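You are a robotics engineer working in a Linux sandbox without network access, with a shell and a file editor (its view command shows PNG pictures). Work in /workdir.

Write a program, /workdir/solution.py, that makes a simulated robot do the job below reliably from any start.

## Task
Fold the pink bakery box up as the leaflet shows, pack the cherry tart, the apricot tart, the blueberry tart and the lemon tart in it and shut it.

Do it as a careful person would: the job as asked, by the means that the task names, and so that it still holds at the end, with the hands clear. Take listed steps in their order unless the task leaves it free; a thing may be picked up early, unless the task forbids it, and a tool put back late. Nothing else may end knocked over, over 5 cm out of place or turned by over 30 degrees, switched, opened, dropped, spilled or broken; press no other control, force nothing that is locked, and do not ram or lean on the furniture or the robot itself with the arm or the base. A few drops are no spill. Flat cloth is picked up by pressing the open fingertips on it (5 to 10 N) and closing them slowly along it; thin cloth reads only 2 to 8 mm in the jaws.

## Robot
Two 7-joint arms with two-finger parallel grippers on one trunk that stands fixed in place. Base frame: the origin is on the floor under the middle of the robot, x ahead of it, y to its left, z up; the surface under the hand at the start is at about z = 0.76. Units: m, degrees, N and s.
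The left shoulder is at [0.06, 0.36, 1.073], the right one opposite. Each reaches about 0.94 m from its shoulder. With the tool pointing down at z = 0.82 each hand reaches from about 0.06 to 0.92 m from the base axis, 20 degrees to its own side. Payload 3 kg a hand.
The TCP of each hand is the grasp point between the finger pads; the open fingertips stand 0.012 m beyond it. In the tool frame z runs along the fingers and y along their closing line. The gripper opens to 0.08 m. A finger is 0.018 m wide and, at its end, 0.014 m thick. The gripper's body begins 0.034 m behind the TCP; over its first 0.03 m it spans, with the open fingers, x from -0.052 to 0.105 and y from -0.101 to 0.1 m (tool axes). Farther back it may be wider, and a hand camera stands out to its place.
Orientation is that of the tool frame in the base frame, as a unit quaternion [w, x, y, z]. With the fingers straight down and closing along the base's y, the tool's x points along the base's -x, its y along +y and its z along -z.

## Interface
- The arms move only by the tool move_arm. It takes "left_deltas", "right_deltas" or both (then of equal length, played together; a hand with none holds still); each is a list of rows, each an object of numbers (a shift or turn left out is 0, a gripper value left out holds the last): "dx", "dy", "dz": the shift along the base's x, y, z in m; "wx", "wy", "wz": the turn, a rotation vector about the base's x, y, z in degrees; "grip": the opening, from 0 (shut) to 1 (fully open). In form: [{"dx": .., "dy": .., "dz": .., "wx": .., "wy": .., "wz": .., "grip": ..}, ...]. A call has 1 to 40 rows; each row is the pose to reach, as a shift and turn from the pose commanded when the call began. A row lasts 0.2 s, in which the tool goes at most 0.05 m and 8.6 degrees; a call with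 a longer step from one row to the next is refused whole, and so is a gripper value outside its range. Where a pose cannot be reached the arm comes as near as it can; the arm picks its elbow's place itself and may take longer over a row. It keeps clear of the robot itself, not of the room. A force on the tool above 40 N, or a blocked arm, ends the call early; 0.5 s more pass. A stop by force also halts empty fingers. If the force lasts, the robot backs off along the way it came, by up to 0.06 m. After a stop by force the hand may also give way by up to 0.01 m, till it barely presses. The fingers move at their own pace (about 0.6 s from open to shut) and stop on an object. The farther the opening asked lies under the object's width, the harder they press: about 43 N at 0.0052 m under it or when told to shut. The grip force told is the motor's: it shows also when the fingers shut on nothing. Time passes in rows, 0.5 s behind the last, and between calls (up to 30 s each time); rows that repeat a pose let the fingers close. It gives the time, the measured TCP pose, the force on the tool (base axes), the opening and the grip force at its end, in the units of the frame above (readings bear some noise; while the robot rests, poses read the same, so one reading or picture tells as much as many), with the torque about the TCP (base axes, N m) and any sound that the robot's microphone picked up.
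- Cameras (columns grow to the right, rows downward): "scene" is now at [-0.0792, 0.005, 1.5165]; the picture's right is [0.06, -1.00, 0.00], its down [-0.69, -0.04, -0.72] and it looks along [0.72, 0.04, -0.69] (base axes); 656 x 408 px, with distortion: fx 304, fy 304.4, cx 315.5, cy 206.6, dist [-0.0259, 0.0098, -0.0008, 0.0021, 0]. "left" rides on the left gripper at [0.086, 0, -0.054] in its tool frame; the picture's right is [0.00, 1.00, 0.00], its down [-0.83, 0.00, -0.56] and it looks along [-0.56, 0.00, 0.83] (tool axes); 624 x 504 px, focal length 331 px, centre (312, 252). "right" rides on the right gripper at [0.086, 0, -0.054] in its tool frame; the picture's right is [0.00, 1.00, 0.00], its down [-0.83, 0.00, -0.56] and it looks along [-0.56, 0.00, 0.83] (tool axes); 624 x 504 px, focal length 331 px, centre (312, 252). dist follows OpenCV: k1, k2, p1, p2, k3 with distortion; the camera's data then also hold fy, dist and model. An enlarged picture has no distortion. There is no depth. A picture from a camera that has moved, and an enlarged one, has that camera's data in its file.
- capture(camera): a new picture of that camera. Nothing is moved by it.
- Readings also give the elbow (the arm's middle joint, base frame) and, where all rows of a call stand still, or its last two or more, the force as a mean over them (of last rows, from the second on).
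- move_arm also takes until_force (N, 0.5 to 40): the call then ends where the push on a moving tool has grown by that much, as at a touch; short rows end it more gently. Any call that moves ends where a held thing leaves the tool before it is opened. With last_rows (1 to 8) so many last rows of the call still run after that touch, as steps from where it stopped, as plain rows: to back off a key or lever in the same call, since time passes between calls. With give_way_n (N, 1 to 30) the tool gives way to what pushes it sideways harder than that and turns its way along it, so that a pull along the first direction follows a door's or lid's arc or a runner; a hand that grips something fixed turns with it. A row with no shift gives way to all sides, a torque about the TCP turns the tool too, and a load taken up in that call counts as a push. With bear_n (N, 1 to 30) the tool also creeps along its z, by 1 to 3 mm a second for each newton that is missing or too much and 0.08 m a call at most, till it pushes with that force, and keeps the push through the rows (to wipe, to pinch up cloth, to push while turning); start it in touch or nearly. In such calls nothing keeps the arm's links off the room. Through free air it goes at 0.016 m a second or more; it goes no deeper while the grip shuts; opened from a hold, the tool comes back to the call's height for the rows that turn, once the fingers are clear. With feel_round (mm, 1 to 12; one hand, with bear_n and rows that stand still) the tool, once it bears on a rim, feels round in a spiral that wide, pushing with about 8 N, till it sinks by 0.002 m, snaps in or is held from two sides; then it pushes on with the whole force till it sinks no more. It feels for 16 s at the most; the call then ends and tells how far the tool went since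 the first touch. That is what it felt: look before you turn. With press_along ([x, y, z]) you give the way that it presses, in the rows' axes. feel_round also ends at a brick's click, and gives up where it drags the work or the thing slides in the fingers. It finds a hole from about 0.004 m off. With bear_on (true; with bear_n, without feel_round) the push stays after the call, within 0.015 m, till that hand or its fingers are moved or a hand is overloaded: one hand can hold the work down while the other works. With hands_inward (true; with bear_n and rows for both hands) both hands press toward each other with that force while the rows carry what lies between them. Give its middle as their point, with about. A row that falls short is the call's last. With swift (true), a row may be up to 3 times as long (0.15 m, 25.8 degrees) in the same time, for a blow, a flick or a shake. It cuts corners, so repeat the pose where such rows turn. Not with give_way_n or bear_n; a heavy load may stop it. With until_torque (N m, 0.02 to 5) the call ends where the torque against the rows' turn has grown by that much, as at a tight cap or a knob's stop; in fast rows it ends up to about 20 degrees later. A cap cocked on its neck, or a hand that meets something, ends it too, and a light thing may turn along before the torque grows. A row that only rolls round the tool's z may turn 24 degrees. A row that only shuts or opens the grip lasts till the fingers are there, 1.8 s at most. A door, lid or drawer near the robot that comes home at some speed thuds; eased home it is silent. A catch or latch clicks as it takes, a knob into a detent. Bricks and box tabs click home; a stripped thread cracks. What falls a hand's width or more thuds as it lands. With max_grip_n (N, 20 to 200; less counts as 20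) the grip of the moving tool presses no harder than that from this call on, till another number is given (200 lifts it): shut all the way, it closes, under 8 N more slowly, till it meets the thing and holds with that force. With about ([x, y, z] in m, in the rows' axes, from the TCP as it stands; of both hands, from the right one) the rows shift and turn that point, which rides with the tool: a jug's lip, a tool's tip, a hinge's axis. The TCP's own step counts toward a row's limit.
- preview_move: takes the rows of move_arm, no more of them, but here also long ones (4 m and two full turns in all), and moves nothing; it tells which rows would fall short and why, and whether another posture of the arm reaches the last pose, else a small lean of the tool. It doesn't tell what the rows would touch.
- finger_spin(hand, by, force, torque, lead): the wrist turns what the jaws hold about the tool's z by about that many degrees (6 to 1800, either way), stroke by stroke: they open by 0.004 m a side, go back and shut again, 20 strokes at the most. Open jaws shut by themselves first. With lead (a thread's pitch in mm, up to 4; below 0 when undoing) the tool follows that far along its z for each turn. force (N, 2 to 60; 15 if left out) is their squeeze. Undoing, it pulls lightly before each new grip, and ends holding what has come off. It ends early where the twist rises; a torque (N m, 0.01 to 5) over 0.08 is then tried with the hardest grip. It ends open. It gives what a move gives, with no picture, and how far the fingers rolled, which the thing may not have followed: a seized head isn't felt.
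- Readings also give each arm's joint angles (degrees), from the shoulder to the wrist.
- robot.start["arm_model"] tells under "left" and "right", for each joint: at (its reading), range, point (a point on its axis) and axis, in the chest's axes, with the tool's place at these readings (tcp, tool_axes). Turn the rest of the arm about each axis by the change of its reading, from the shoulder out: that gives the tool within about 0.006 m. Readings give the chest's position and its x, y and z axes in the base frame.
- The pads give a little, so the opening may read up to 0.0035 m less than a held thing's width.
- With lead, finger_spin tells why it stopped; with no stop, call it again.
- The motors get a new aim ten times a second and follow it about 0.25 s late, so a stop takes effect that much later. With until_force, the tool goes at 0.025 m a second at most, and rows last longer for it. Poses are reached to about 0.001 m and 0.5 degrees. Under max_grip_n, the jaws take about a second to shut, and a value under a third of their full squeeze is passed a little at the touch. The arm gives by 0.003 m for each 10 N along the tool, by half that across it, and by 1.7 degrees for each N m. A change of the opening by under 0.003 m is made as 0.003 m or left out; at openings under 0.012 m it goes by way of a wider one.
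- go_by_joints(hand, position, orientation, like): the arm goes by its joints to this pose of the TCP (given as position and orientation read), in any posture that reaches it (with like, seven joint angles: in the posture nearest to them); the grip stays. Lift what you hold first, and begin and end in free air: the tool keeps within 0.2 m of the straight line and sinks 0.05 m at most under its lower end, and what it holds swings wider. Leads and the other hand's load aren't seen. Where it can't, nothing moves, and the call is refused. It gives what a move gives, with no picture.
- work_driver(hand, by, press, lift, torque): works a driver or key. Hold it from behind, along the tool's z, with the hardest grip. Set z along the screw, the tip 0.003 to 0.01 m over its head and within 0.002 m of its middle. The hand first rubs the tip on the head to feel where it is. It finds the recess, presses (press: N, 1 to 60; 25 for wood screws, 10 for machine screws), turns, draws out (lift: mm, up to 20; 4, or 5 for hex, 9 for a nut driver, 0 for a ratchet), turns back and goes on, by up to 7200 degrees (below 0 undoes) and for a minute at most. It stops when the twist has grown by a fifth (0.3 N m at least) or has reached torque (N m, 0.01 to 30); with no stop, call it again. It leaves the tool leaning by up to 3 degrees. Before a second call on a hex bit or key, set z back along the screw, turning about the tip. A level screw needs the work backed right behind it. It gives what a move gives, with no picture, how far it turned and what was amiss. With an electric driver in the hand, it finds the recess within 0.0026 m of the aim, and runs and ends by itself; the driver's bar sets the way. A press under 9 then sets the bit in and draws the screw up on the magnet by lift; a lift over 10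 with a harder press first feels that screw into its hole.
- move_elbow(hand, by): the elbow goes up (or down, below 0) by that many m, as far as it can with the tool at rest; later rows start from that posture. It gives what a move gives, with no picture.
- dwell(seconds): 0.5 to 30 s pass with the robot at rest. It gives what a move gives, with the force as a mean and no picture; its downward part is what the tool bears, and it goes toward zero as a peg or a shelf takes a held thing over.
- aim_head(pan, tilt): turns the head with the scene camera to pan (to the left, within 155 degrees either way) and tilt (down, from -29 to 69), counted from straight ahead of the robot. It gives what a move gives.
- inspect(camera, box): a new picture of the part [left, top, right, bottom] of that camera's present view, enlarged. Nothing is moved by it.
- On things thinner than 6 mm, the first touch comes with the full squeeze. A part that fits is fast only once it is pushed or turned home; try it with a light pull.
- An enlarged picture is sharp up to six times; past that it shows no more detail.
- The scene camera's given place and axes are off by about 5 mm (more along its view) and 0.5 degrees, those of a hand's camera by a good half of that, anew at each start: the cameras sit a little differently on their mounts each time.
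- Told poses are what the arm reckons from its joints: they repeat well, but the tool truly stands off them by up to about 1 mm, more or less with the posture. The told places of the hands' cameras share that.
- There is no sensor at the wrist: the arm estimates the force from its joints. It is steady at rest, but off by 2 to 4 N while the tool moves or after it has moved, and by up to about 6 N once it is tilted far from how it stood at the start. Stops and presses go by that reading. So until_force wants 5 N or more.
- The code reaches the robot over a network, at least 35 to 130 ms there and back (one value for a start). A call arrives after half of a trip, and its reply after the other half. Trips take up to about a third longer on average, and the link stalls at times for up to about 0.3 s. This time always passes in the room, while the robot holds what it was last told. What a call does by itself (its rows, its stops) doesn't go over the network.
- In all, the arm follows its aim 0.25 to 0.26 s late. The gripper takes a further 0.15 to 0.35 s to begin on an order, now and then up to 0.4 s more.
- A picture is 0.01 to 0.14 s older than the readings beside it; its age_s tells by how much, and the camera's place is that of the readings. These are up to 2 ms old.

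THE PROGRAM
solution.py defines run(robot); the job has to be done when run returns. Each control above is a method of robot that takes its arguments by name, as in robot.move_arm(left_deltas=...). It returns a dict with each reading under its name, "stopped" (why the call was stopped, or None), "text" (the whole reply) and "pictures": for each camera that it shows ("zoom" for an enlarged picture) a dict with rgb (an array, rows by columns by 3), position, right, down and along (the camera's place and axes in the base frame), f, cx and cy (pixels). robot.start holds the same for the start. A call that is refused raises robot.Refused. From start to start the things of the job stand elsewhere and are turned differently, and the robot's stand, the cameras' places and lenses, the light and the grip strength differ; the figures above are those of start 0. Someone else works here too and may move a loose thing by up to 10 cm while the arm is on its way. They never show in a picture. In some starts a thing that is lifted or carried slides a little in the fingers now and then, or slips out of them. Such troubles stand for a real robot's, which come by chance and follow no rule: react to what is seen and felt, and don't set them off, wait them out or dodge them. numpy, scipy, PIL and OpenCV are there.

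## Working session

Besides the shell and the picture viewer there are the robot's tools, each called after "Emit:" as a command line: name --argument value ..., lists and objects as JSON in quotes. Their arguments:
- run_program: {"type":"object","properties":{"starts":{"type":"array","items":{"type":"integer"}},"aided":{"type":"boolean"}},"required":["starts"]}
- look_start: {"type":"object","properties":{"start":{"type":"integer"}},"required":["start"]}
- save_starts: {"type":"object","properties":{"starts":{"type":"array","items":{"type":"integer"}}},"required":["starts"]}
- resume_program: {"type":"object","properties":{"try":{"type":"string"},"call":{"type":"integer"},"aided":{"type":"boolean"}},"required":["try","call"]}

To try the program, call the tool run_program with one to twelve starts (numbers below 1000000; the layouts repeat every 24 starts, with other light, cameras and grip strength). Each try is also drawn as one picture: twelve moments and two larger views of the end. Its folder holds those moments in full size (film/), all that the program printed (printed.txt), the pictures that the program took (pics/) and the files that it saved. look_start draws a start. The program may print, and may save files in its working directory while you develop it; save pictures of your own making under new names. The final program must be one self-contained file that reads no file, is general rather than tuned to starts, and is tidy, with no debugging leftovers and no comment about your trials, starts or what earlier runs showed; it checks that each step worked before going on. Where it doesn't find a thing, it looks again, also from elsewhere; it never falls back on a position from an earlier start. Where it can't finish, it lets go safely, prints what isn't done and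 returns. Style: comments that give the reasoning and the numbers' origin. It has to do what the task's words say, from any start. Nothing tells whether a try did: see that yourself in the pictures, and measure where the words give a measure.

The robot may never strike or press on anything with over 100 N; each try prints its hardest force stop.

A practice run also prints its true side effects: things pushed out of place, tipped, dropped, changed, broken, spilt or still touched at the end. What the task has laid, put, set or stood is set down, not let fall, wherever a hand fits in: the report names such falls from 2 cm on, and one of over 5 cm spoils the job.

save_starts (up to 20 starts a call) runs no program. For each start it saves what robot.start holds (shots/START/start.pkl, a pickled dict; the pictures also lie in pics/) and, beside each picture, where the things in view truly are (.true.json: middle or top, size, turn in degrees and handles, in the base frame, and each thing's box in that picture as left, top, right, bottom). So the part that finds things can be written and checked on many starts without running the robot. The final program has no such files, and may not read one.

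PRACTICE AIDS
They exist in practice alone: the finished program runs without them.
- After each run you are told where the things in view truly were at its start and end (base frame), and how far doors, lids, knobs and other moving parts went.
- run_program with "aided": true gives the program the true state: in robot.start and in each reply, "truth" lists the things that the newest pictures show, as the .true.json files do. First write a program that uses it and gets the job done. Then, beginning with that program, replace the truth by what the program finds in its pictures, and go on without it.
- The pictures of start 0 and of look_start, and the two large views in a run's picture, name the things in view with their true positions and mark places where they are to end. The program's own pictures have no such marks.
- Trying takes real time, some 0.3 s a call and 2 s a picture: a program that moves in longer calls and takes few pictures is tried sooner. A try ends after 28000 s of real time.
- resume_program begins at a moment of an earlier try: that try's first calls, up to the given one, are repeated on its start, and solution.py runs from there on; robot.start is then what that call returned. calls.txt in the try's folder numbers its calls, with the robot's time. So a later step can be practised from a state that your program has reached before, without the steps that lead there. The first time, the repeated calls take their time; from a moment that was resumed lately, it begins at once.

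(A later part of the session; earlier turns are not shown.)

Emit:
run_program --starts '[25,48,38,39,40,42,46,47]' --aided true

```text
start 25: the program ran to its end; ended at 1031 s after 515 calls; force stops 0; side effects: none; picture: runs/069_start25/film.png
truly, at the start (base frame, m): pink bakery box middle [0.744, -0.37, 0.761], turned 25.0 degrees; cherry tart middle [0.618, 0.205, 0.774], turned 23.0 degrees; pink bakery box inside top [0.743, -0.368, 0.763], turned 25.0 degrees; apricot tart middle [0.699, 0.239, 0.774], turned 46.0 degrees; blueberry tart middle [0.647, 0.139, 0.774], turned 69.0 degrees; lemon tart middle [0.728, 0.173, 0.774], turned 92.0 degrees; pink bakery box left back ear middle [0.595, -0.327, 0.761], turned to 0.0 degrees (shut 90.0, open 0.0); tin tart tray middle [0.673, 0.189, 0.766], turned 23.0 degrees; pink bakery box left lid wing middle [0.561, -0.231, 0.761], turned to 0.0 degrees (shut 90.0, open 0.0); pink bakery box left side middle [0.638, -0.419, 0.761], turned to 0.0 degrees (shut 90.0, open 0.0); measure button middle [0.657, 0.347, 0.789], slid to -0.0 (shut 0.0, open 0.003); pink bakery box back wall middle [0.7, -0.277, 0.761], turned to -0.0 degrees (shut 90.0, open 0.0); pink bakery box lid middle [0.659, -0.189, 0.761], turned to 0.0 degrees (shut 90.0, open 0.0); laser measure middle [0.675, 0.35, 0.773], turned 8.0 degrees; pink bakery box left front ear middle [0.681, -0.512, 0.761], turned to -0.0 degrees (shut 90.0, open 0.0); pink bakery box lid flap middle [0.62, -0.105, 0.761], turned to 0.0 degrees (shut 90.0, open 0.0)
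truly, at the end (base frame, m): pink bakery box middle [0.669, -0.064, 0.761], turned 179.0 degrees; cherry tart middle [0.702, -0.097, 0.773], turned 23.0 degrees; pink bakery box inside top [0.669, -0.065, 0.763], turned 179.0 degrees; apricot tart middle [0.636, -0.034, 0.773], turned 45.0 degrees; blueberry tart middle [0.632, -0.094, 0.773], turned 69.0 degrees; lemon tart middle [0.71, -0.033, 0.773], turned 90.0 degrees; laser measure middle [0.675, 0.35, 0.773], turned 8.0 degrees; pink bakery box right back ear middle [0.605, -0.136, 0.787], turned to 89.5 degrees (shut 90.0, open 0.0); pink bakery box back wall middle [0.668, -0.141, 0.787], turned to 87.5 degrees (shut 90.0, open 0.0); pink bakery box right lid wing middle [0.583, -0.066, 0.793], turned to 94.0 degrees (shut 90.0, open 0.0); pink bakery box right side middle [0.577, -0.062, 0.787], turned to 90.0 degrees (shut 90.0, open 0.0); pink bakery box lid middle [0.669, -0.071, 0.813], turned to 92.3 degrees (shut 90.0, open 0.0); tin tart tray middle [0.673, 0.189, 0.766], turned 23.0 degrees; pink bakery box left back ear middle [0.731, -0.138, 0.787], turned to 89.5 degrees (shut 90.0, open 0.0); yellow legal pad middle [0.732, 0.595, 0.763], turned 8.0 degrees; pink bakery box left lid wing middle [0.754, -0.069, 0.793], turned to 94.4 degrees (shut 90.0, open 0.0)
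truly, parts that move: pink bakery box left back ear turns from 90 (shut) to 0 (open) degrees: 0 at the start, -48.9 to 147.1 on the way, 89.5 at the end; pink bakery box left lid wing turns from 90 (shut) to 0 (open) degrees: 0 at the start, 0 to 161.8 on the way, 94.4 at the end; pink bakery box left side turns from 90 (shut) to 0 (open) degrees: 0 at the start, 0 to 153.6 on the way, 89.2 at the end; measure button slides from 0 (shut) to 3 (open) mm: -0 at the start, -0 to -0 on the way, -0 at the end; pink bakery box back wall turns from 90 (shut) to 0 (open) degrees: -0 at the start, -0.6 to 90.5 on the way, 87.5 at the end; pink bakery box lid turns from 90 (shut) to 0 (open) degrees: 0 at the start, -0.8 to 92.3 on the way, 92.3 at the end; pink bakery box left front ear turns from 90 (shut) to 0 (open) degrees: -0 at the start, -48.5 to 148.9 on the way, 89.6 at the end; pink bakery box lid flap turns from 90 (shut) to 0 (open) degrees: 0 at the start, 0 to 123.9 on the way, 87.4 at the end

start 48: the program ran to its end; ended at 886 s after 447 calls; force stops 0; side effects: none; picture: runs/069_start48/film.png
truly, at the start (base frame, m): pink bakery box middle [0.686, -0.222, 0.761], turned 2.0 degrees; cherry tart middle [0.727, 0.36, 0.774], turned -85.0 degrees; pink bakery box inside top [0.686, -0.22, 0.763], turned 2.0 degrees; apricot tart middle [0.734, 0.272, 0.774], turned -62.0 degrees; blueberry tart middle [0.655, 0.354, 0.774], turned -39.0 degrees; lemon tart middle [0.662, 0.267, 0.774], turned -16.0 degrees; pink bakery box left back ear middle [0.566, -0.124, 0.761], turned to 0.0 degrees (shut 90.0, open 0.0); pink bakery box left lid wing middle [0.573, -0.023, 0.761], turned to 0.0 degrees (shut 90.0, open 0.0);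 pink bakery box left side middle [0.569, -0.226, 0.761], turned to -0.0 degrees (shut 90.0, open 0.0); pink bakery box back wall middle [0.683, -0.12, 0.761], turned to -0.0 degrees (shut 90.0, open 0.0); measure button middle [0.657, 0.497, 0.789], slid to -0.0 (shut 0.0, open 0.003); pink bakery box lid middle [0.679, -0.023, 0.761], turned to 0.0 degrees (shut 90.0, open 0.0); tin tart tray middle [0.695, 0.313, 0.766], turned -85.0 degrees; laser measure middle [0.675, 0.5, 0.773], turned 8.0 degrees; pink bakery box lid flap middle [0.676, 0.07, 0.761], turned to 0.0 degrees (shut 90.0, open 0.0); pink bakery box left front ear middle [0.573, -0.329, 0.761], turned to -0.0 degrees (shut 90.0, open 0.0)
truly, at the end (base frame, m): pink bakery box middle [0.669, -0.058, 0.761], turned -179.0 degrees; cherry tart middle [0.705, -0.09, 0.773], turned -125.0 degrees; pink bakery box inside top [0.669, -0.06, 0.763], turned -179.0 degrees; apricot tart middle [0.634, -0.03, 0.773], turned -101.0 degrees; blueberry tart middle [0.706, -0.03, 0.773], turned -38.0 degrees; lemon tart middle [0.635, -0.093, 0.773], turned -16.0 degrees; pink bakery box right back ear middle [0.607, -0.133, 0.787], turned to 89.5 degrees (shut 90.0, open 0.0); laser measure middle [0.675, 0.5, 0.773], turned 8.0 degrees; tin tart tray middle [0.695, 0.313, 0.766], turned -85.0 degrees; pink bakery box back wall middle [0.67, -0.136, 0.787], turned to 87.5 degrees (shut 90.0, open 0.0); pink bakery box right lid wing middle [0.583, -0.063, 0.793], turned to 93.9 degrees (shut 90.0, open 0.0); pink bakery box right side middle [0.578, -0.059, 0.787], turned to 90.4 degrees (shut 90.0, open 0.0); pink bakery box lid middle [0.669, -0.065, 0.813], turned to 92.3 degrees (shut 90.0, open 0.0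); pink bakery box left back ear middle [0.733, -0.131, 0.787], turned to 89.5 degrees (shut 90.0, open 0.0); pink bakery box right front ear middle [0.606, 0.014, 0.787], turned to 89.6 degrees (shut 90.0, open 0.0); pink bakery box wall top middle [0.668, 0.015, 0.813], turned to 88.6 degrees (shut 90.0, open 0.0)
truly, parts that move: pink bakery box left back ear turns from 90 (shut) to 0 (open) degrees: 0 at the start, -50.2 to 147.6 on the way, 89.5 at the end; pink bakery box left lid wing turns from 90 (shut) to 0 (open) degrees: 0 at the start, -1.7 to 163.2 on the way, 95.5 at the end; pink bakery box left side turns from 90 (shut) to 0 (open) degrees: -0 at the start, -0.1 to 154 on the way, 89.9 at the end; pink bakery box back wall turns from 90 (shut) to 0 (open) degrees: -0 at the start, -0.5 to 90.5 on the way, 87.5 at the end; measure button slides from 0 (shut) to 3 (open) mm: -0 at the start, -0 to -0 on the way, -0 at the end; pink bakery box lid turns from 90 (shut) to 0 (open) degrees: 0 at the start, -1 to 92.3 on the way, 92.3 at the end; pink bakery box lid flap turns from 90 (shut) to 0 (open) degrees: 0 at the start, 0 to 119 on the way, 87.3 at the end; pink bakery box left front ear turns from 90 (shut) to 0 (open) degrees: -0 at the start, -49.9 to 148.8 on the way, 89.6 at the end

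start 38: the program ran to its end; ended at 912 s after 463 calls; force stops 0; side effects: none; picture: runs/069_start38/film.png
truly, at the start (base frame, m): pink bakery box middle [0.733, -0.29, 0.761], turned -3.0 degrees; cherry tart middle [0.706, 0.123, 0.774], turned 110.0 degrees; pink bakery box inside top [0.733, -0.288, 0.763], turned -3.0 degrees; apricot tart middle [0.676, 0.206, 0.774], turned 133.0 degrees; blueberry tart middle [0.774, 0.147, 0.774], turned 156.0 degrees; lemon tart middle [0.744, 0.23, 0.774], turned 179.0 degrees; measure button middle [0.657, 0.397, 0.789], slid to -0.0 (shut 0.0, open 0.003); tin tart tray middle [0.725, 0.176, 0.766], turned 110.0 degrees; pink bakery box left back ear middle [0.621, -0.183, 0.761], turned to 0.0 degrees (shut 90.0, open 0.0); laser measure middle [0.675, 0.4, 0.773], turned 8.0 degrees; pink bakery box left side middle [0.616, -0.284, 0.761], turned to 0.0 degrees (shut 90.0, open 0.0); pink bakery box left lid wing middle [0.637, -0.082, 0.761], turned to 0.0 degrees (shut 90.0, open 0.0); pink bakery box left front ear middle [0.611, -0.386, 0.761], turned to -0.0 degrees (shut 90.0, open 0.0); pink bakery box back wall middle [0.738, -0.188, 0.761], turned to -0.0 degrees (shut 90.0, open 0.0); pink bakery box lid flap middle [0.748, 0.001, 0.761], turned to 0.0 degrees (shut 90.0, open 0.0); pink bakery box lid middle [0.743, -0.091, 0.761], turned to 0.0 degrees (shut 90.0, open 0.0)
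truly, at the end (base frame, m): pink bakery box middle [0.666, -0.066, 0.761], turned 179.0 degrees; cherry tart middle [0.7, -0.097, 0.773], turned 58.0 degrees; pink bakery box inside top [0.666, -0.067, 0.763], turned 179.0 degrees; apricot tart middle [0.632, -0.037, 0.773], turned 82.0 degrees; blueberry tart middle [0.63, -0.099, 0.773], turned 156.0 degrees; lemon tart middle [0.705, -0.038, 0.773], turned 177.0 degrees; measure button middle [0.657, 0.397, 0.789], slid to -0.0 (shut 0.0, open 0.003); laser measure middle [0.675, 0.4, 0.773], turned 8.0 degrees; pink bakery box right back ear middle [0.602, -0.138, 0.787], turned to 89.5 degrees (shut 90.0, open 0.0); pink bakery box back wall middle [0.665, -0.143, 0.787], turned to 87.6 degrees (shut 90.0, open 0.0); pink bakery box right lid wing middle [0.58, -0.068, 0.793], turned to 94.2 degrees (shut 90.0, open 0.0); pink bakery box right side middle [0.574, -0.064, 0.787], turned to 90.1 degrees (shut 90.0, open 0.0); pink bakery box lid middle [0.666, -0.073, 0.812], turned to 92.8 degrees (shut 90.0, open 0.0); pink bakery box left back ear middle [0.728, -0.14, 0.787], turned to 89.4 degrees (shut 90.0, open 0.0); tin tart tray middle [0.725, 0.176, 0.766], turned 110.0 degrees; pink bakery box wall top middle [0.667, 0.008, 0.813], turned to 88.2 degrees (shut 90.0, open 0.0)
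truly, parts that move: measure button slides from 0 (shut) to 3 (open) mm: -0 at the start, -0 to -0 on the way, -0 at the end; pink bakery box left back ear turns from 90 (shut) to 0 (open) degrees: 0 at the start, -47.1 to 148.3 on the way, 89.4 at the end; pink bakery box left side turns from 90 (shut) to 0 (open) degrees: 0 at the start, 0 to 153.1 on the way, 89.3 at the end; pink bakery box left lid wing turns from 90 (shut) to 0 (open) degrees: 0 at the start, -0.3 to 160.9 on the way, 93.9 at the end; pink bakery box left front ear turns from 90 (shut) to 0 (open) degrees: -0 at the start, -46.7 to 149.3 on the way, 89.6 at the end; pink bakery box back wall turns from 90 (shut) to 0 (open) degrees: -0 at the start, -0.2 to 90.5 on the way, 87.6 at the end; pink bakery box lid flap turns from 90 (shut) to 0 (open) degrees: 0 at the start, 0 to 118 on the way, 86.9 at the end; pink bakery box lid turns from 90 (shut) to 0 (open) degrees: 0 at the start, -0.8 to 92.8 on the way, 92.8 at the end

start 39: the program ran to its end; ended at 897 s after 451 calls; force stops 0; side effects: none; picture: runs/069_start39/film.png
truly, at the start (base frame, m): pink bakery box middle [0.713, -0.301, 0.761], turned -3.0 degrees; cherry tart middle [0.76, 0.222, 0.774], turned -158.0 degrees; pink bakery box inside top [0.713, -0.299, 0.763], turned -3.0 degrees; apricot tart middle [0.678, 0.189, 0.774], turned -135.0 degrees; blueberry tart middle [0.733, 0.289, 0.774], turned -112.0 degrees; lemon tart middle [0.652, 0.256, 0.774], turned -89.0 degrees; pink bakery box left side middle [0.596, -0.295, 0.761], turned to 0.0 degrees (shut 90.0, open 0.0); pink bakery box left back ear middle [0.601, -0.194, 0.761], turned to 0.0 degrees (shut 90.0, open 0.0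); pink bakery box back wall middle [0.718, -0.198, 0.761], turned to -0.0 degrees (shut 90.0, open 0.0); pink bakery box left front ear middle [0.592, -0.398, 0.761], turned to -0.0 degrees (shut 90.0, open 0.0); pink bakery box front wall middle [0.708, -0.403, 0.761], turned to -0.0 degrees (shut 90.0, open 0.0); pink bakery box left lid wing middle [0.616, -0.093, 0.761], turned to 0.0 degrees (shut 90.0, open 0.0); measure button middle [0.657, 0.397, 0.789], slid to -0.0 (shut 0.0, open 0.003); tin tart tray middle [0.706, 0.239, 0.766], turned -158.0 degrees; pink bakery box wall top middle [0.707, -0.432, 0.761], turned to -0.0 degrees (shut 90.0, open 0.0); pink bakery box lid middle [0.722, -0.102, 0.761], turned to 0.0 degrees (shut 90.0, open 0.0)
truly, at the end (base frame, m): pink bakery box middle [0.664, -0.065, 0.761], turned -179.0 degrees; cherry tart middle [0.703, -0.097, 0.773], turned -159.0 degrees; pink bakery box inside top [0.664, -0.067, 0.763], turned -179.0 degrees; apricot tart middle [0.631, -0.039, 0.773], turned -134.0 degrees; blueberry tart middle [0.634, -0.101, 0.773], turned -111.0 degrees; lemon tart middle [0.703, -0.037, 0.773], turned -88.0 degrees; laser measure middle [0.675, 0.4, 0.773], turned 8.0 degrees; pink bakery box right back ear middle [0.602, -0.14, 0.787], turned to 89.5 degrees (shut 90.0, open 0.0); pink bakery box back wall middle [0.665, -0.143, 0.787], turned to 87.5 degrees (shut 90.0, open 0.0); pink bakery box right lid wing middle [0.579, -0.07, 0.793], turned to 94.4 degrees (shut 90.0, open 0.0); pink bakery box right side middle [0.573, -0.066, 0.787], turned to 90.2 degrees (shut 90.0, open 0.0); pink bakery box lid middle [0.664, -0.072, 0.813], turned to 92.3 degrees (shut 90.0, open 0.0); tin tart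 tray middle [0.706, 0.239, 0.766], turned -158.0 degrees; pink bakery box left back ear middle [0.728, -0.138, 0.787], turned to 89.4 degrees (shut 90.0, open 0.0); pink bakery box wall top middle [0.663, 0.008, 0.813], turned to 88.4 degrees (shut 90.0, open 0.0); pink bakery box left lid wing middle [0.75, -0.068, 0.793], turned to 94.9 degrees (shut 90.0, open 0.0)
truly, parts that move: pink bakery box left side turns from 90 (shut) to 0 (open) degrees: 0 at the start, 0 to 153.3 on the way, 89.3 at the end; pink bakery box left back ear turns from 90 (shut) to 0 (open) degrees: 0 at the start, -47.8 to 148 on the way, 89.4 at the end; pink bakery box back wall turns from 90 (shut) to 0 (open) degrees: -0 at the start, -0.5 to 90.5 on the way, 87.5 at the end; pink bakery box left front ear turns from 90 (shut) to 0 (open) degrees: -0 at the start, -47.4 to 148.4 on the way, 89.6 at the end; pink bakery box front wall turns from 90 (shut) to 0 (open) degrees: -0 at the start, -0 to 90.5 on the way, 89.4 at the end; pink bakery box left lid wing turns from 90 (shut) to 0 (open) degrees: 0 at the start, -1.2 to 162.3 on the way, 94.9 at the end; measure button slides from 0 (shut) to 3 (open) mm: -0 at the start, -0 to -0 on the way, -0 at the end; pink bakery box wall top turns from 90 (shut) to 0 (open) degrees: -0 at the start, -0 to 98.3 on the way, 88.4 at the end

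start 40: the program ran to its end; ended at 904 s after 442 calls; force stops 0; side effects: none; picture: runs/069_start40/film.png
truly, at the start (base frame, m): pink bakery box middle [0.729, -0.274, 0.761], turned 2.0 degrees; cherry tart middle [0.685, 0.181, 0.774], turned 109.0 degrees; pink bakery box inside top [0.729, -0.273, 0.763], turned 2.0 degrees; apricot tart middle [0.656, 0.264, 0.774], turned 132.0 degrees; blueberry tart middle [0.753, 0.205, 0.774], turned 155.0 degrees; lemon tart middle [0.724, 0.288, 0.774], turned 178.0 degrees; measure button middle [0.657, 0.397, 0.789], slid to -0.0 (shut 0.0, open 0.003); laser measure middle [0.675, 0.4, 0.773], turned 8.0 degrees; tin tart tray middle [0.705, 0.235, 0.766], turned 109.0 degrees; pink bakery box left back ear middle [0.608, -0.177, 0.761], turned to 0.0 degrees (shut 90.0, open 0.0); pink bakery box left lid wing middle [0.615, -0.076, 0.761], turned to 0.0 degrees (shut 90.0, open 0.0); pink bakery box left side middle [0.612, -0.279, 0.761], turned to 0.0 degrees (shut 90.0, open 0.0); pink bakery box back wall middle [0.725, -0.172, 0.761], turned to -0.0 degrees (shut 90.0, open 0.0); pink bakery box lid middle [0.721, -0.075, 0.761], turned to 0.0 degrees (shut 90.0, open 0.0); pink bakery box left front ear middle [0.616, -0.381, 0.761], turned to -0.0 degrees (shut 90.0, open 0.0); pink bakery box lid flap middle [0.718, 0.017, 0.761], turned to 0.0 degrees (shut 90.0, open 0.0)
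truly, at the end (base frame, m): pink bakery box middle [0.664, -0.066, 0.761], turned 179.0 degrees; cherry tart middle [0.698, -0.099, 0.773], turned 59.0 degrees; pink bakery box inside top [0.664, -0.068, 0.763], turned 179.0 degrees; apricot tart middle [0.63, -0.036, 0.773], turned 82.0 degrees; blueberry tart middle [0.629, -0.098, 0.773], turned 155.0 degrees; lemon tart middle [0.703, -0.037, 0.773], turned 177.0 degrees; measure button middle [0.657, 0.397, 0.789], slid to -0.0 (shut 0.0, open 0.003); laser measure middle [0.675, 0.4, 0.773], turned 8.0 degrees; pink bakery box right back ear middle [0.6, -0.139, 0.787], turned to 89.5 degrees (shut 90.0, open 0.0); pink bakery box back wall middle [0.663, -0.144, 0.787], turned to 87.5 degrees (shut 90.0, open 0.0); pink bakery box right lid wing middle [0.578, -0.069, 0.794], turned to 94.4 degrees (shut 90.0, open 0.0); pink bakery box right side middle [0.572, -0.065, 0.787], turned to 90.1 degrees (shut 90.0, open 0.0); pink bakery box lid middle [0.664, -0.073, 0.813], turned to 91.7 degrees (shut 90.0, open 0.0); tin tart tray middle [0.705, 0.235, 0.766], turned 109.0 degrees; pink bakery box left back ear middle [0.726, -0.14, 0.787], turned to 89.5 degrees (shut 90.0, open 0.0); pink bakery box left lid wing middle [0.749, -0.071, 0.794], turned to 94.5 degrees (shut 90.0, open 0.0)
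truly, parts that move: measure button slides from 0 (shut) to 3 (open) mm: -0 at the start, -0 to -0 on the way, -0 at the end; pink bakery box left back ear turns from 90 (shut) to 0 (open) degrees: 0 at the start, -49.7 to 147.9 on the way, 89.5 at the end; pink bakery box left lid wing turns from 90 (shut) to 0 (open) degrees: 0 at the start, -0.6 to 161.4 on the way, 94.5 at the end; pink bakery box left side turns from 90 (shut) to 0 (open) degrees: 0 at the start, 0 to 153.8 on the way, 89.9 at the end; pink bakery box back wall turns from 90 (shut) to 0 (open) degrees: -0 at the start, -0.2 to 90.5 on the way, 87.5 at the end; pink bakery box lid turns from 90 (shut) to 0 (open) degrees: 0 at the start, -0.6 to 91.8 on the way, 91.7 at the end; pink bakery box left front ear turns from 90 (shut) to 0 (open) degrees: -0 at the start, -49.3 to 149.3 on the way, 89.6 at the end; pink bakery box lid flap turns from 90 (shut) to 0 (open) degrees: 0 at the start, 0 to 120.5 on the way, 87.9 at the end

start 42: the program ran to its end; ended at 917 s after 465 calls; force stops 0; side effects: none; picture: runs/069_start42/film.png
truly, at the start (base frame, m): pink bakery box middle [0.712, -0.257, 0.761], turned -178.0 degrees; cherry tart middle [0.673, 0.352, 0.774], turned 14.0 degrees; pink bakery box inside top [0.712, -0.259, 0.763], turned -178.0 degrees; apricot tart middle [0.759, 0.373, 0.774], turned 37.0 degrees; blueberry tart middle [0.691, 0.282, 0.774], turned 60.0 degrees; lemon tart middle [0.776, 0.303, 0.774], turned 83.0 degrees; pink bakery box right front ear middle [0.591, -0.159, 0.761], turned to -0.0 degrees (shut 90.0, open 0.0); pink bakery box right side middle [0.595, -0.261, 0.761], turned to 0.0 degrees (shut 90.0, open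 0.0); pink bakery box front wall middle [0.708, -0.155, 0.761], turned to -0.0 degrees (shut 90.0, open 0.0); pink bakery box wall top middle [0.707, -0.126, 0.761], turned to -0.0 degrees (shut 90.0, open 0.0); pink bakery box inner wall middle [0.707, -0.098, 0.761], turned to -0.0 degrees (shut 90.0, open 0.0); pink bakery box right back ear middle [0.598, -0.363, 0.761], turned to 0.0 degrees (shut 90.0, open 0.0); pink bakery box back wall middle [0.715, -0.359, 0.761], turned to -0.0 degrees (shut 90.0, open 0.0); tin tart tray middle [0.725, 0.328, 0.766], turned 14.0 degrees; pink bakery box left front ear middle [0.825, -0.151, 0.761], turned to -0.0 degrees (shut 90.0, open 0.0); pink bakery box right lid wing middle [0.612, -0.463, 0.761], turned to 0.0 degrees (shut 90.0, open 0.0)
truly, at the end (base frame, m): pink bakery box middle [0.676, -0.06, 0.761], turned 180.0 degrees; cherry tart middle [0.711, -0.093, 0.773], turned 14.0 degrees; pink bakery box inside top [0.676, -0.062, 0.763], turned 180.0 degrees; apricot tart middle [0.641, -0.026, 0.773], turned 38.0 degrees; blueberry tart middle [0.71, -0.027, 0.773], turned 60.0 degrees; lemon tart middle [0.641, -0.089, 0.773], turned 83.0 degrees; measure button middle [0.657, 0.497, 0.789], slid to -0.0 (shut 0.0, open 0.003); pink bakery box right back ear middle [0.612, -0.133, 0.787], turned to 89.5 degrees (shut 90.0, open 0.0); laser measure middle [0.675, 0.5, 0.773], turned 8.0 degrees; pink bakery box back wall middle [0.675, -0.138, 0.787], turned to 87.6 degrees (shut 90.0, open 0.0); pink bakery box right lid wing middle [0.59, -0.064, 0.792], turned to 94.2 degrees (shut 90.0, open 0.0); tin tart tray middle [0.725, 0.328, 0.766], turned 14.0 degrees; pink bakery box right side middle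 [0.584, -0.06, 0.787], turned to 90.3 degrees (shut 90.0, open 0.0); pink bakery box lid middle [0.676, -0.067, 0.812], turned to 93.0 degrees (shut 90.0, open 0.0); pink bakery box left back ear middle [0.738, -0.134, 0.787], turned to 89.4 degrees (shut 90.0, open 0.0); pink bakery box wall top middle [0.676, 0.014, 0.813], turned to 87.8 degrees (shut 90.0, open 0.0)
truly, parts that move: pink bakery box right front ear turns from 90 (shut) to 0 (open) degrees: -0 at the start, -46.5 to 149.6 on the way, 89.6 at the end; pink bakery box right side turns from 90 (shut) to 0 (open) degrees: 0 at the start, 0 to 153 on the way, 90.3 at the end; pink bakery box front wall turns from 90 (shut) to 0 (open) degrees: -0 at the start, -0 to 90.5 on the way, 89.4 at the end; pink bakery box wall top turns from 90 (shut) to 0 (open) degrees: -0 at the start, -0.1 to 98 on the way, 87.8 at the end; pink bakery box inner wall turns from 90 (shut) to 0 (open) degrees: -0 at the start, -0.9 to 112.4 on the way, 91.4 at the end; pink bakery box right back ear turns from 90 (shut) to 0 (open) degrees: 0 at the start, -46.9 to 148.1 on the way, 89.5 at the end; pink bakery box back wall turns from 90 (shut) to 0 (open) degrees: -0 at the start, -0.6 to 90.5 on the way, 87.6 at the end; pink bakery box left front ear turns from 90 (shut) to 0 (open) degrees: -0 at the start, -33.8 to 151 on the way, 89.6 at the end

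start 46: the program ran to its end; ended at 936 s after 452 calls; force stops 0; side effects: none; picture: runs/069_start46/film.png
truly, at the start (base frame, m): pink bakery box middle [0.715, -0.387, 0.761], turned 19.0 degrees; cherry tart middle [0.711, 0.047, 0.774], turned 106.0 degrees; pink bakery box inside top [0.715, -0.385, 0.763], turned 19.0 degrees; apricot tart middle [0.687, 0.131, 0.774], turned 129.0 degrees; blueberry tart middle [0.78, 0.067, 0.774], turned 152.0 degrees; lemon tart middle [0.756, 0.152, 0.774], turned 175.0 degrees; measure button middle [0.657, 0.297, 0.789], slid to -0.0 (shut 0.0, open 0.003); tin tart tray middle [0.733, 0.099, 0.766], turned 106.0 degrees; laser measure middle [0.675, 0.3, 0.773], turned 8.0 degrees; pink bakery box left back ear middle [0.572, -0.328, 0.761], turned to 0.0 degrees (shut 90.0, open 0.0); pink bakery box back wall middle [0.682, -0.29, 0.761], turned to -0.0 degrees (shut 90.0, open 0.0); pink bakery box left lid wing middle [0.549, -0.229, 0.761], turned to 0.0 degrees (shut 90.0, open 0.0); pink bakery box left side middle [0.604, -0.424, 0.761], turned to 0.0 degrees (shut 90.0, open 0.0); pink bakery box lid middle [0.651, -0.198, 0.761], turned to -0.0 degrees (shut 90.0, open 0.0); glass water bottle middle [0.985, 0.215, 0.912], turned 20.0 degrees; pink bakery box right back ear middle [0.793, -0.252, 0.761], turned to 0.0 degrees (shut 90.0, open 0.0)
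truly, at the end (base frame, m): pink bakery box middle [0.653, -0.103, 0.761], turned -179.0 degrees; cherry tart middle [0.687, -0.134, 0.773], turned 58.0 degrees; pink bakery box inside top [0.653, -0.104, 0.763], turned -179.0 degrees; apricot tart middle [0.618, -0.073, 0.773], turned 80.0 degrees; blueberry tart middle [0.618, -0.137, 0.773], turned 151.0 degrees; lemon tart middle [0.688, -0.074, 0.773], turned 176.0 degrees; measure button middle [0.657, 0.297, 0.789], slid to -0.0 (shut 0.0, open 0.003); pink bakery box right back ear middle [0.591, -0.177, 0.787], turned to 89.5 degrees (shut 90.0, open 0.0); laser measure middle [0.675, 0.3, 0.773], turned 8.0 degrees; pink bakery box back wall middle [0.653, -0.18, 0.787], turned to 87.5 degrees (shut 90.0, open 0.0); pink bakery box right lid wing middle [0.567, -0.107, 0.794], turned to 94.0 degrees (shut 90.0, open 0.0); pink bakery box right side middle [0.561, -0.104, 0.787], turned to 90.2 degrees (shut 90.0, open 0.0); pink bakery box lid middle [0.653, -0.11, 0.813], turned to 91.9 degrees (shut 90.0, open 0.0); pink bakery box left back ear middle [0.716, -0.176, 0.787], turned to 89.4 degrees (shut 90.0, open 0.0); yellow legal pad middle [0.732, 0.545, 0.763], turned 8.0 degrees; pink bakery box left lid wing middle [0.738, -0.106, 0.794], turned to 94.2 degrees (shut 90.0, open 0.0)
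truly, parts that move: measure button slides from 0 (shut) to 3 (open) mm: -0 at the start, -0 to -0 on the way, -0 at the end; pink bakery box left back ear turns from 90 (shut) to 0 (open) degrees: 0 at the start, -50.2 to 146.8 on the way, 89.4 at the end; pink bakery box back wall turns from 90 (shut) to 0 (open) degrees: -0 at the start, -0.5 to 90.5 on the way, 87.5 at the end; pink bakery box left lid wing turns from 90 (shut) to 0 (open) degrees: 0 at the start, -1.1 to 161.2 on the way, 94.2 at the end; pink bakery box left side turns from 90 (shut) to 0 (open) degrees: 0 at the start, 0 to 153.9 on the way, 89.8 at the end; pink bakery box lid turns from 90 (shut) to 0 (open) degrees: -0 at the start, -0.9 to 91.9 on the way, 91.9 at the end; pink bakery box right back ear turns from 90 (shut) to 0 (open) degrees: 0 at the start, -32.5 to 147.3 on the way, 89.5 at the end; pink bakery box right lid wing turns from 90 (shut) to 0 (open) degrees: 0 at the start, 0 to 165.8 on the way, 94 at the end

start 47: the program ran to its end; ended at 909 s after 450 calls; force stops 0; side effects: none; picture: runs/069_start47/film.png
truly, at the start (base frame, m): pink bakery box middle [0.729, -0.275, 0.761], turned -6.0 degrees; cherry tart middle [0.775, 0.257, 0.774], turned -75.0 degrees; pink bakery box inside top [0.729, -0.274, 0.763], turned -6.0 degrees; apricot tart middle [0.798, 0.172, 0.774], turned -52.0 degrees; blueberry tart middle [0.705, 0.239, 0.774], turned -29.0 degrees; lemon tart middle [0.728, 0.154, 0.774], turned -6.0 degrees; pink bakery box left back ear middle [0.624, -0.162, 0.761], turned to 0.0 degrees (shut 90.0, open 0.0); pink bakery box left side middle [0.613, -0.263, 0.761], turned to 0.0 degrees (shut 90.0, open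 0.0); pink bakery box left lid wing middle [0.645, -0.063, 0.761], turned to 0.0 degrees (shut 90.0, open 0.0); pink bakery box back wall middle [0.74, -0.174, 0.761], turned to -0.0 degrees (shut 90.0, open 0.0); pink bakery box lid middle [0.751, -0.077, 0.761], turned to 0.0 degrees (shut 90.0, open 0.0); pink bakery box left front ear middle [0.602, -0.365, 0.761], turned to -0.0 degrees (shut 90.0, open 0.0); measure button middle [0.657, 0.397, 0.789], slid to -0.0 (shut 0.0, open 0.003); pink bakery box front wall middle [0.718, -0.377, 0.761], turned to -0.0 degrees (shut 90.0, open 0.0); laser measure middle [0.675, 0.4, 0.773], turned 8.0 degrees; pink bakery box wall top middle [0.715, -0.406, 0.761], turned to -0.0 degrees (shut 90.0, open 0.0)
truly, at the end (base frame, m): pink bakery box middle [0.671, -0.062, 0.761], turned -180.0 degrees; cherry tart middle [0.707, -0.094, 0.773], turned -125.0 degrees; pink bakery box inside top [0.671, -0.064, 0.763], turned -180.0 degrees; apricot tart middle [0.636, -0.032, 0.773], turned -102.0 degrees; blueberry tart middle [0.638, -0.095, 0.773], turned -29.0 degrees; lemon tart middle [0.71, -0.032, 0.773], turned -7.0 degrees; laser measure middle [0.675, 0.4, 0.773], turned 8.0 degrees; pink bakery box right back ear middle [0.608, -0.136, 0.787], turned to 89.5 degrees (shut 90.0, open 0.0); pink bakery box back wall middle [0.671, -0.14, 0.787], turned to 87.5 degrees (shut 90.0, open 0.0); pink bakery box right lid wing middle [0.585, -0.066, 0.793], turned to 94.4 degrees (shut 90.0, open 0.0); pink bakery box right side middle [0.579, -0.062, 0.787], turned to 89.9 degrees (shut 90.0, open 0.0); pink bakery box lid middle [0.671, -0.069, 0.813], turned to 92.4 degrees (shut 90.0, open 0.0); pink bakery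 box left back ear middle [0.734, -0.135, 0.787], turned to 89.4 degrees (shut 90.0, open 0.0); tin tart tray middle [0.751, 0.205, 0.766], turned -75.0 degrees; pink bakery box wall top middle [0.67, 0.011, 0.813], turned to 87.7 degrees (shut 90.0, open 0.0); pink bakery box left lid wing middle [0.756, -0.066, 0.793], turned to 94.4 degrees (shut 90.0, open 0.0)
truly, parts that move: pink bakery box left back ear turns from 90 (shut) to 0 (open) degrees: 0 at the start, -40.2 to 148.1 on the way, 89.4 at the end; pink bakery box left side turns from 90 (shut) to 0 (open) degrees: 0 at the start, 0 to 151.2 on the way, 89.4 at the end; pink bakery box left lid wing turns from 90 (shut) to 0 (open) degrees: 0 at the start, -2.2 to 161.4 on the way, 94.4 at the end; pink bakery box back wall turns from 90 (shut) to 0 (open) degrees: -0 at the start, -0.3 to 90.5 on the way, 87.5 at the end; pink bakery box lid turns from 90 (shut) to 0 (open) degrees: 0 at the start, -0.6 to 92.4 on the way, 92.4 at the end; pink bakery box left front ear turns from 90 (shut) to 0 (open) degrees: -0 at the start, -39.8 to 148.7 on the way, 89.6 at the end; measure button slides from 0 (shut) to 3 (open) mm: -0 at the start, -0 to -0 on the way, -0 at the end; pink bakery box front wall turns from 90 (shut) to 0 (open) degrees: -0 at the start, -0 to 90.5 on the way, 89.4 at the end
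```

```bash
cd /workdir; for s in 25 48 38 39 40 42 46 47; do echo "== $s"; sed -n '/== lift the sides/,/== stand/p' runs/069_start$s/log.txt | grep -E "edge|\*" | sed -E 's/ look [0-9]+ \(([^)]*)\).*tilt [0-9]+/ (\1)/' | tr '\n' ' '; echo;  grep -E "Trying|Stopped" runs/069_start$s/log.txt | cut -c1-200; grep -B1 "^END" runs/069_start$s/log.txt | head -1 | grep -o "s0.*" | cut -c1-90; done; sed -n '/== lift the sides/,/== fold the ears/p' runs/069_start25/log.txt | cut -c1-120; grep "==" runs/069_start25/log.txt | awk '{printf "%s ",$NF}'
```

```text
== 25
  edge -1.0 44   edge -4.0 50  (0.664 -0.319 21.6) *rs=32/31   edge -6.3 62   edge -8.5 68  (0.669 -0.316 23.1) *ls=32/31 
Trying to pack the blueberry tart: the blueberry tart was not gripped.
Trying to pack the blueberry tart: the blueberry tart was not gripped.
s0.98 err -0.6 0.5 0.1 tilt 0 *back=85/88 lid=92/92 lbe=85/90
== 48
  edge -0.9 36   edge -3.7 42  (0.653 -0.224 -0.3) *rs=32/31   edge -3.9 52   edge -7.5 58  (0.658 -0.224 1.2) *ls=31/30 
s0.97 err 1.3 2.3 -0.3 tilt 0 *back=84/88 lid=95/92 lfe=81/90 lbe=86/90
== 38
  edge -0.9 36   edge -2.7 42  (0.676 -0.282 -6.7) *rs=34/31   edge -4.2 52   edge -6.9 58  (0.681 -0.281 -5.3) *ls=31/30 
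Trying to pack the blueberry tart: the blueberry tart has moved.
s0.96 err -0.7 6.8 -0.0 tilt 0 front=96/89 *back=79/88 lid=99/93 lbe=85/89
== 39
  edge 0.2 36   edge -1.9 42  (0.664 -0.277 -5.9) *rs=32/31   edge -7.3 53   edge -9.0 59  (0.669 -0.277 -4.7) *ls=31/30 
s0.98 err -0.8 3.2 0.3 tilt 0 *back=85/88 lid=93/92
== 40
  edge -1.1 36   edge -2.4 42  (0.675 -0.279 -1.3) *rs=32/32   edge -3.9 52   edge -9.2 58  (0.679 -0.278 0.5) *ls=31/29 
s0.98 err -1.3 1.6 0.5 tilt 0 *back=85/88 lid=93/92 lbe=86/90
== 42
  edge -0.5 36   edge -2.9 42  (0.666 -0.260 -176.4) *ls=28/31   edge -6.8 53   edge -10.3 59  (0.672 -0.258 -174.7) ls=28/31 *rs=31/30 
s0.90 err -1.6 2.5 0.1 tilt 0 front=94/89 *back=83/88 lid=96/93 lfe=84/90 lbe=86/89
== 46
  edge 0.2 36   edge -1.8 42  (0.657 -0.323 15.4) *rs=32/31   edge -3.6 52   edge -7.5 58  (0.661 -0.321 16.3) *ls=31/30 
s0.91 err -1.1 1.1 -0.5 tilt 0 *back=86/88 lid=92/92 lbe=85/89
== 47
  edge -1.9 36   edge -3.6 42  (0.660 -0.272 -10.9) *rs=33/31   edge -4.5 53   edge -6.8 59  (0.665 -0.272 -9.1) *ls=31/30 
s0.99 err 0.4 2.1 0.4 tilt 0 *back=86/88 lid=93/92
== lift the sides call 15 t 25
 look 17 (0.744 -0.371 25.1) s0.98 err -0.5 -0.7 0.1 tilt 0 
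 look 25 (0.682 -0.329 23.0) s0.99 err -0.8 -1.9 0.0 tilt 0 
 look 33 (0.663 -0.316 22.5) s0.98 err -1.3 -2.6 -0.5 tilt 0 
 look 39 (0.664 -0.316 22.4) s0.99 err -0.7 -1.6 -0.6 tilt 0 
  edge -1.0 44
  edge -4.0 50
 look 55 (0.664 -0.319 21.6) s1.00 err -0.1 -2.7 -0.4 tilt 0 *rs=32/31
  edge -6.3 62
  edge -8.5 68
 look 73 (0.669 -0.316 23.1) s0.98 err -0.2 -2.3 0.1 tilt 0 *ls=32/31
== stand the sides up call 75 t 147
 look 81 (0.665 -0.314 22.7) s0.95 err -0.5 -1.3 -0.3 tilt 0 
 look 89 (0.668 -0.315 23.1) s0.92 err 0.2 -1.6 0.1 tilt 0 *ls=91/91 lbe=-18/-23
 look 97 (0.666 -0.316 22.7) s0.92 err -0.4 -2.3 -0.3 tilt 0 lbe=-18/-23 *rs=88/88
== fold the ears in call 99 t 219
0 25 147 219 359 448 585 670 772 807 845 938 966 
```

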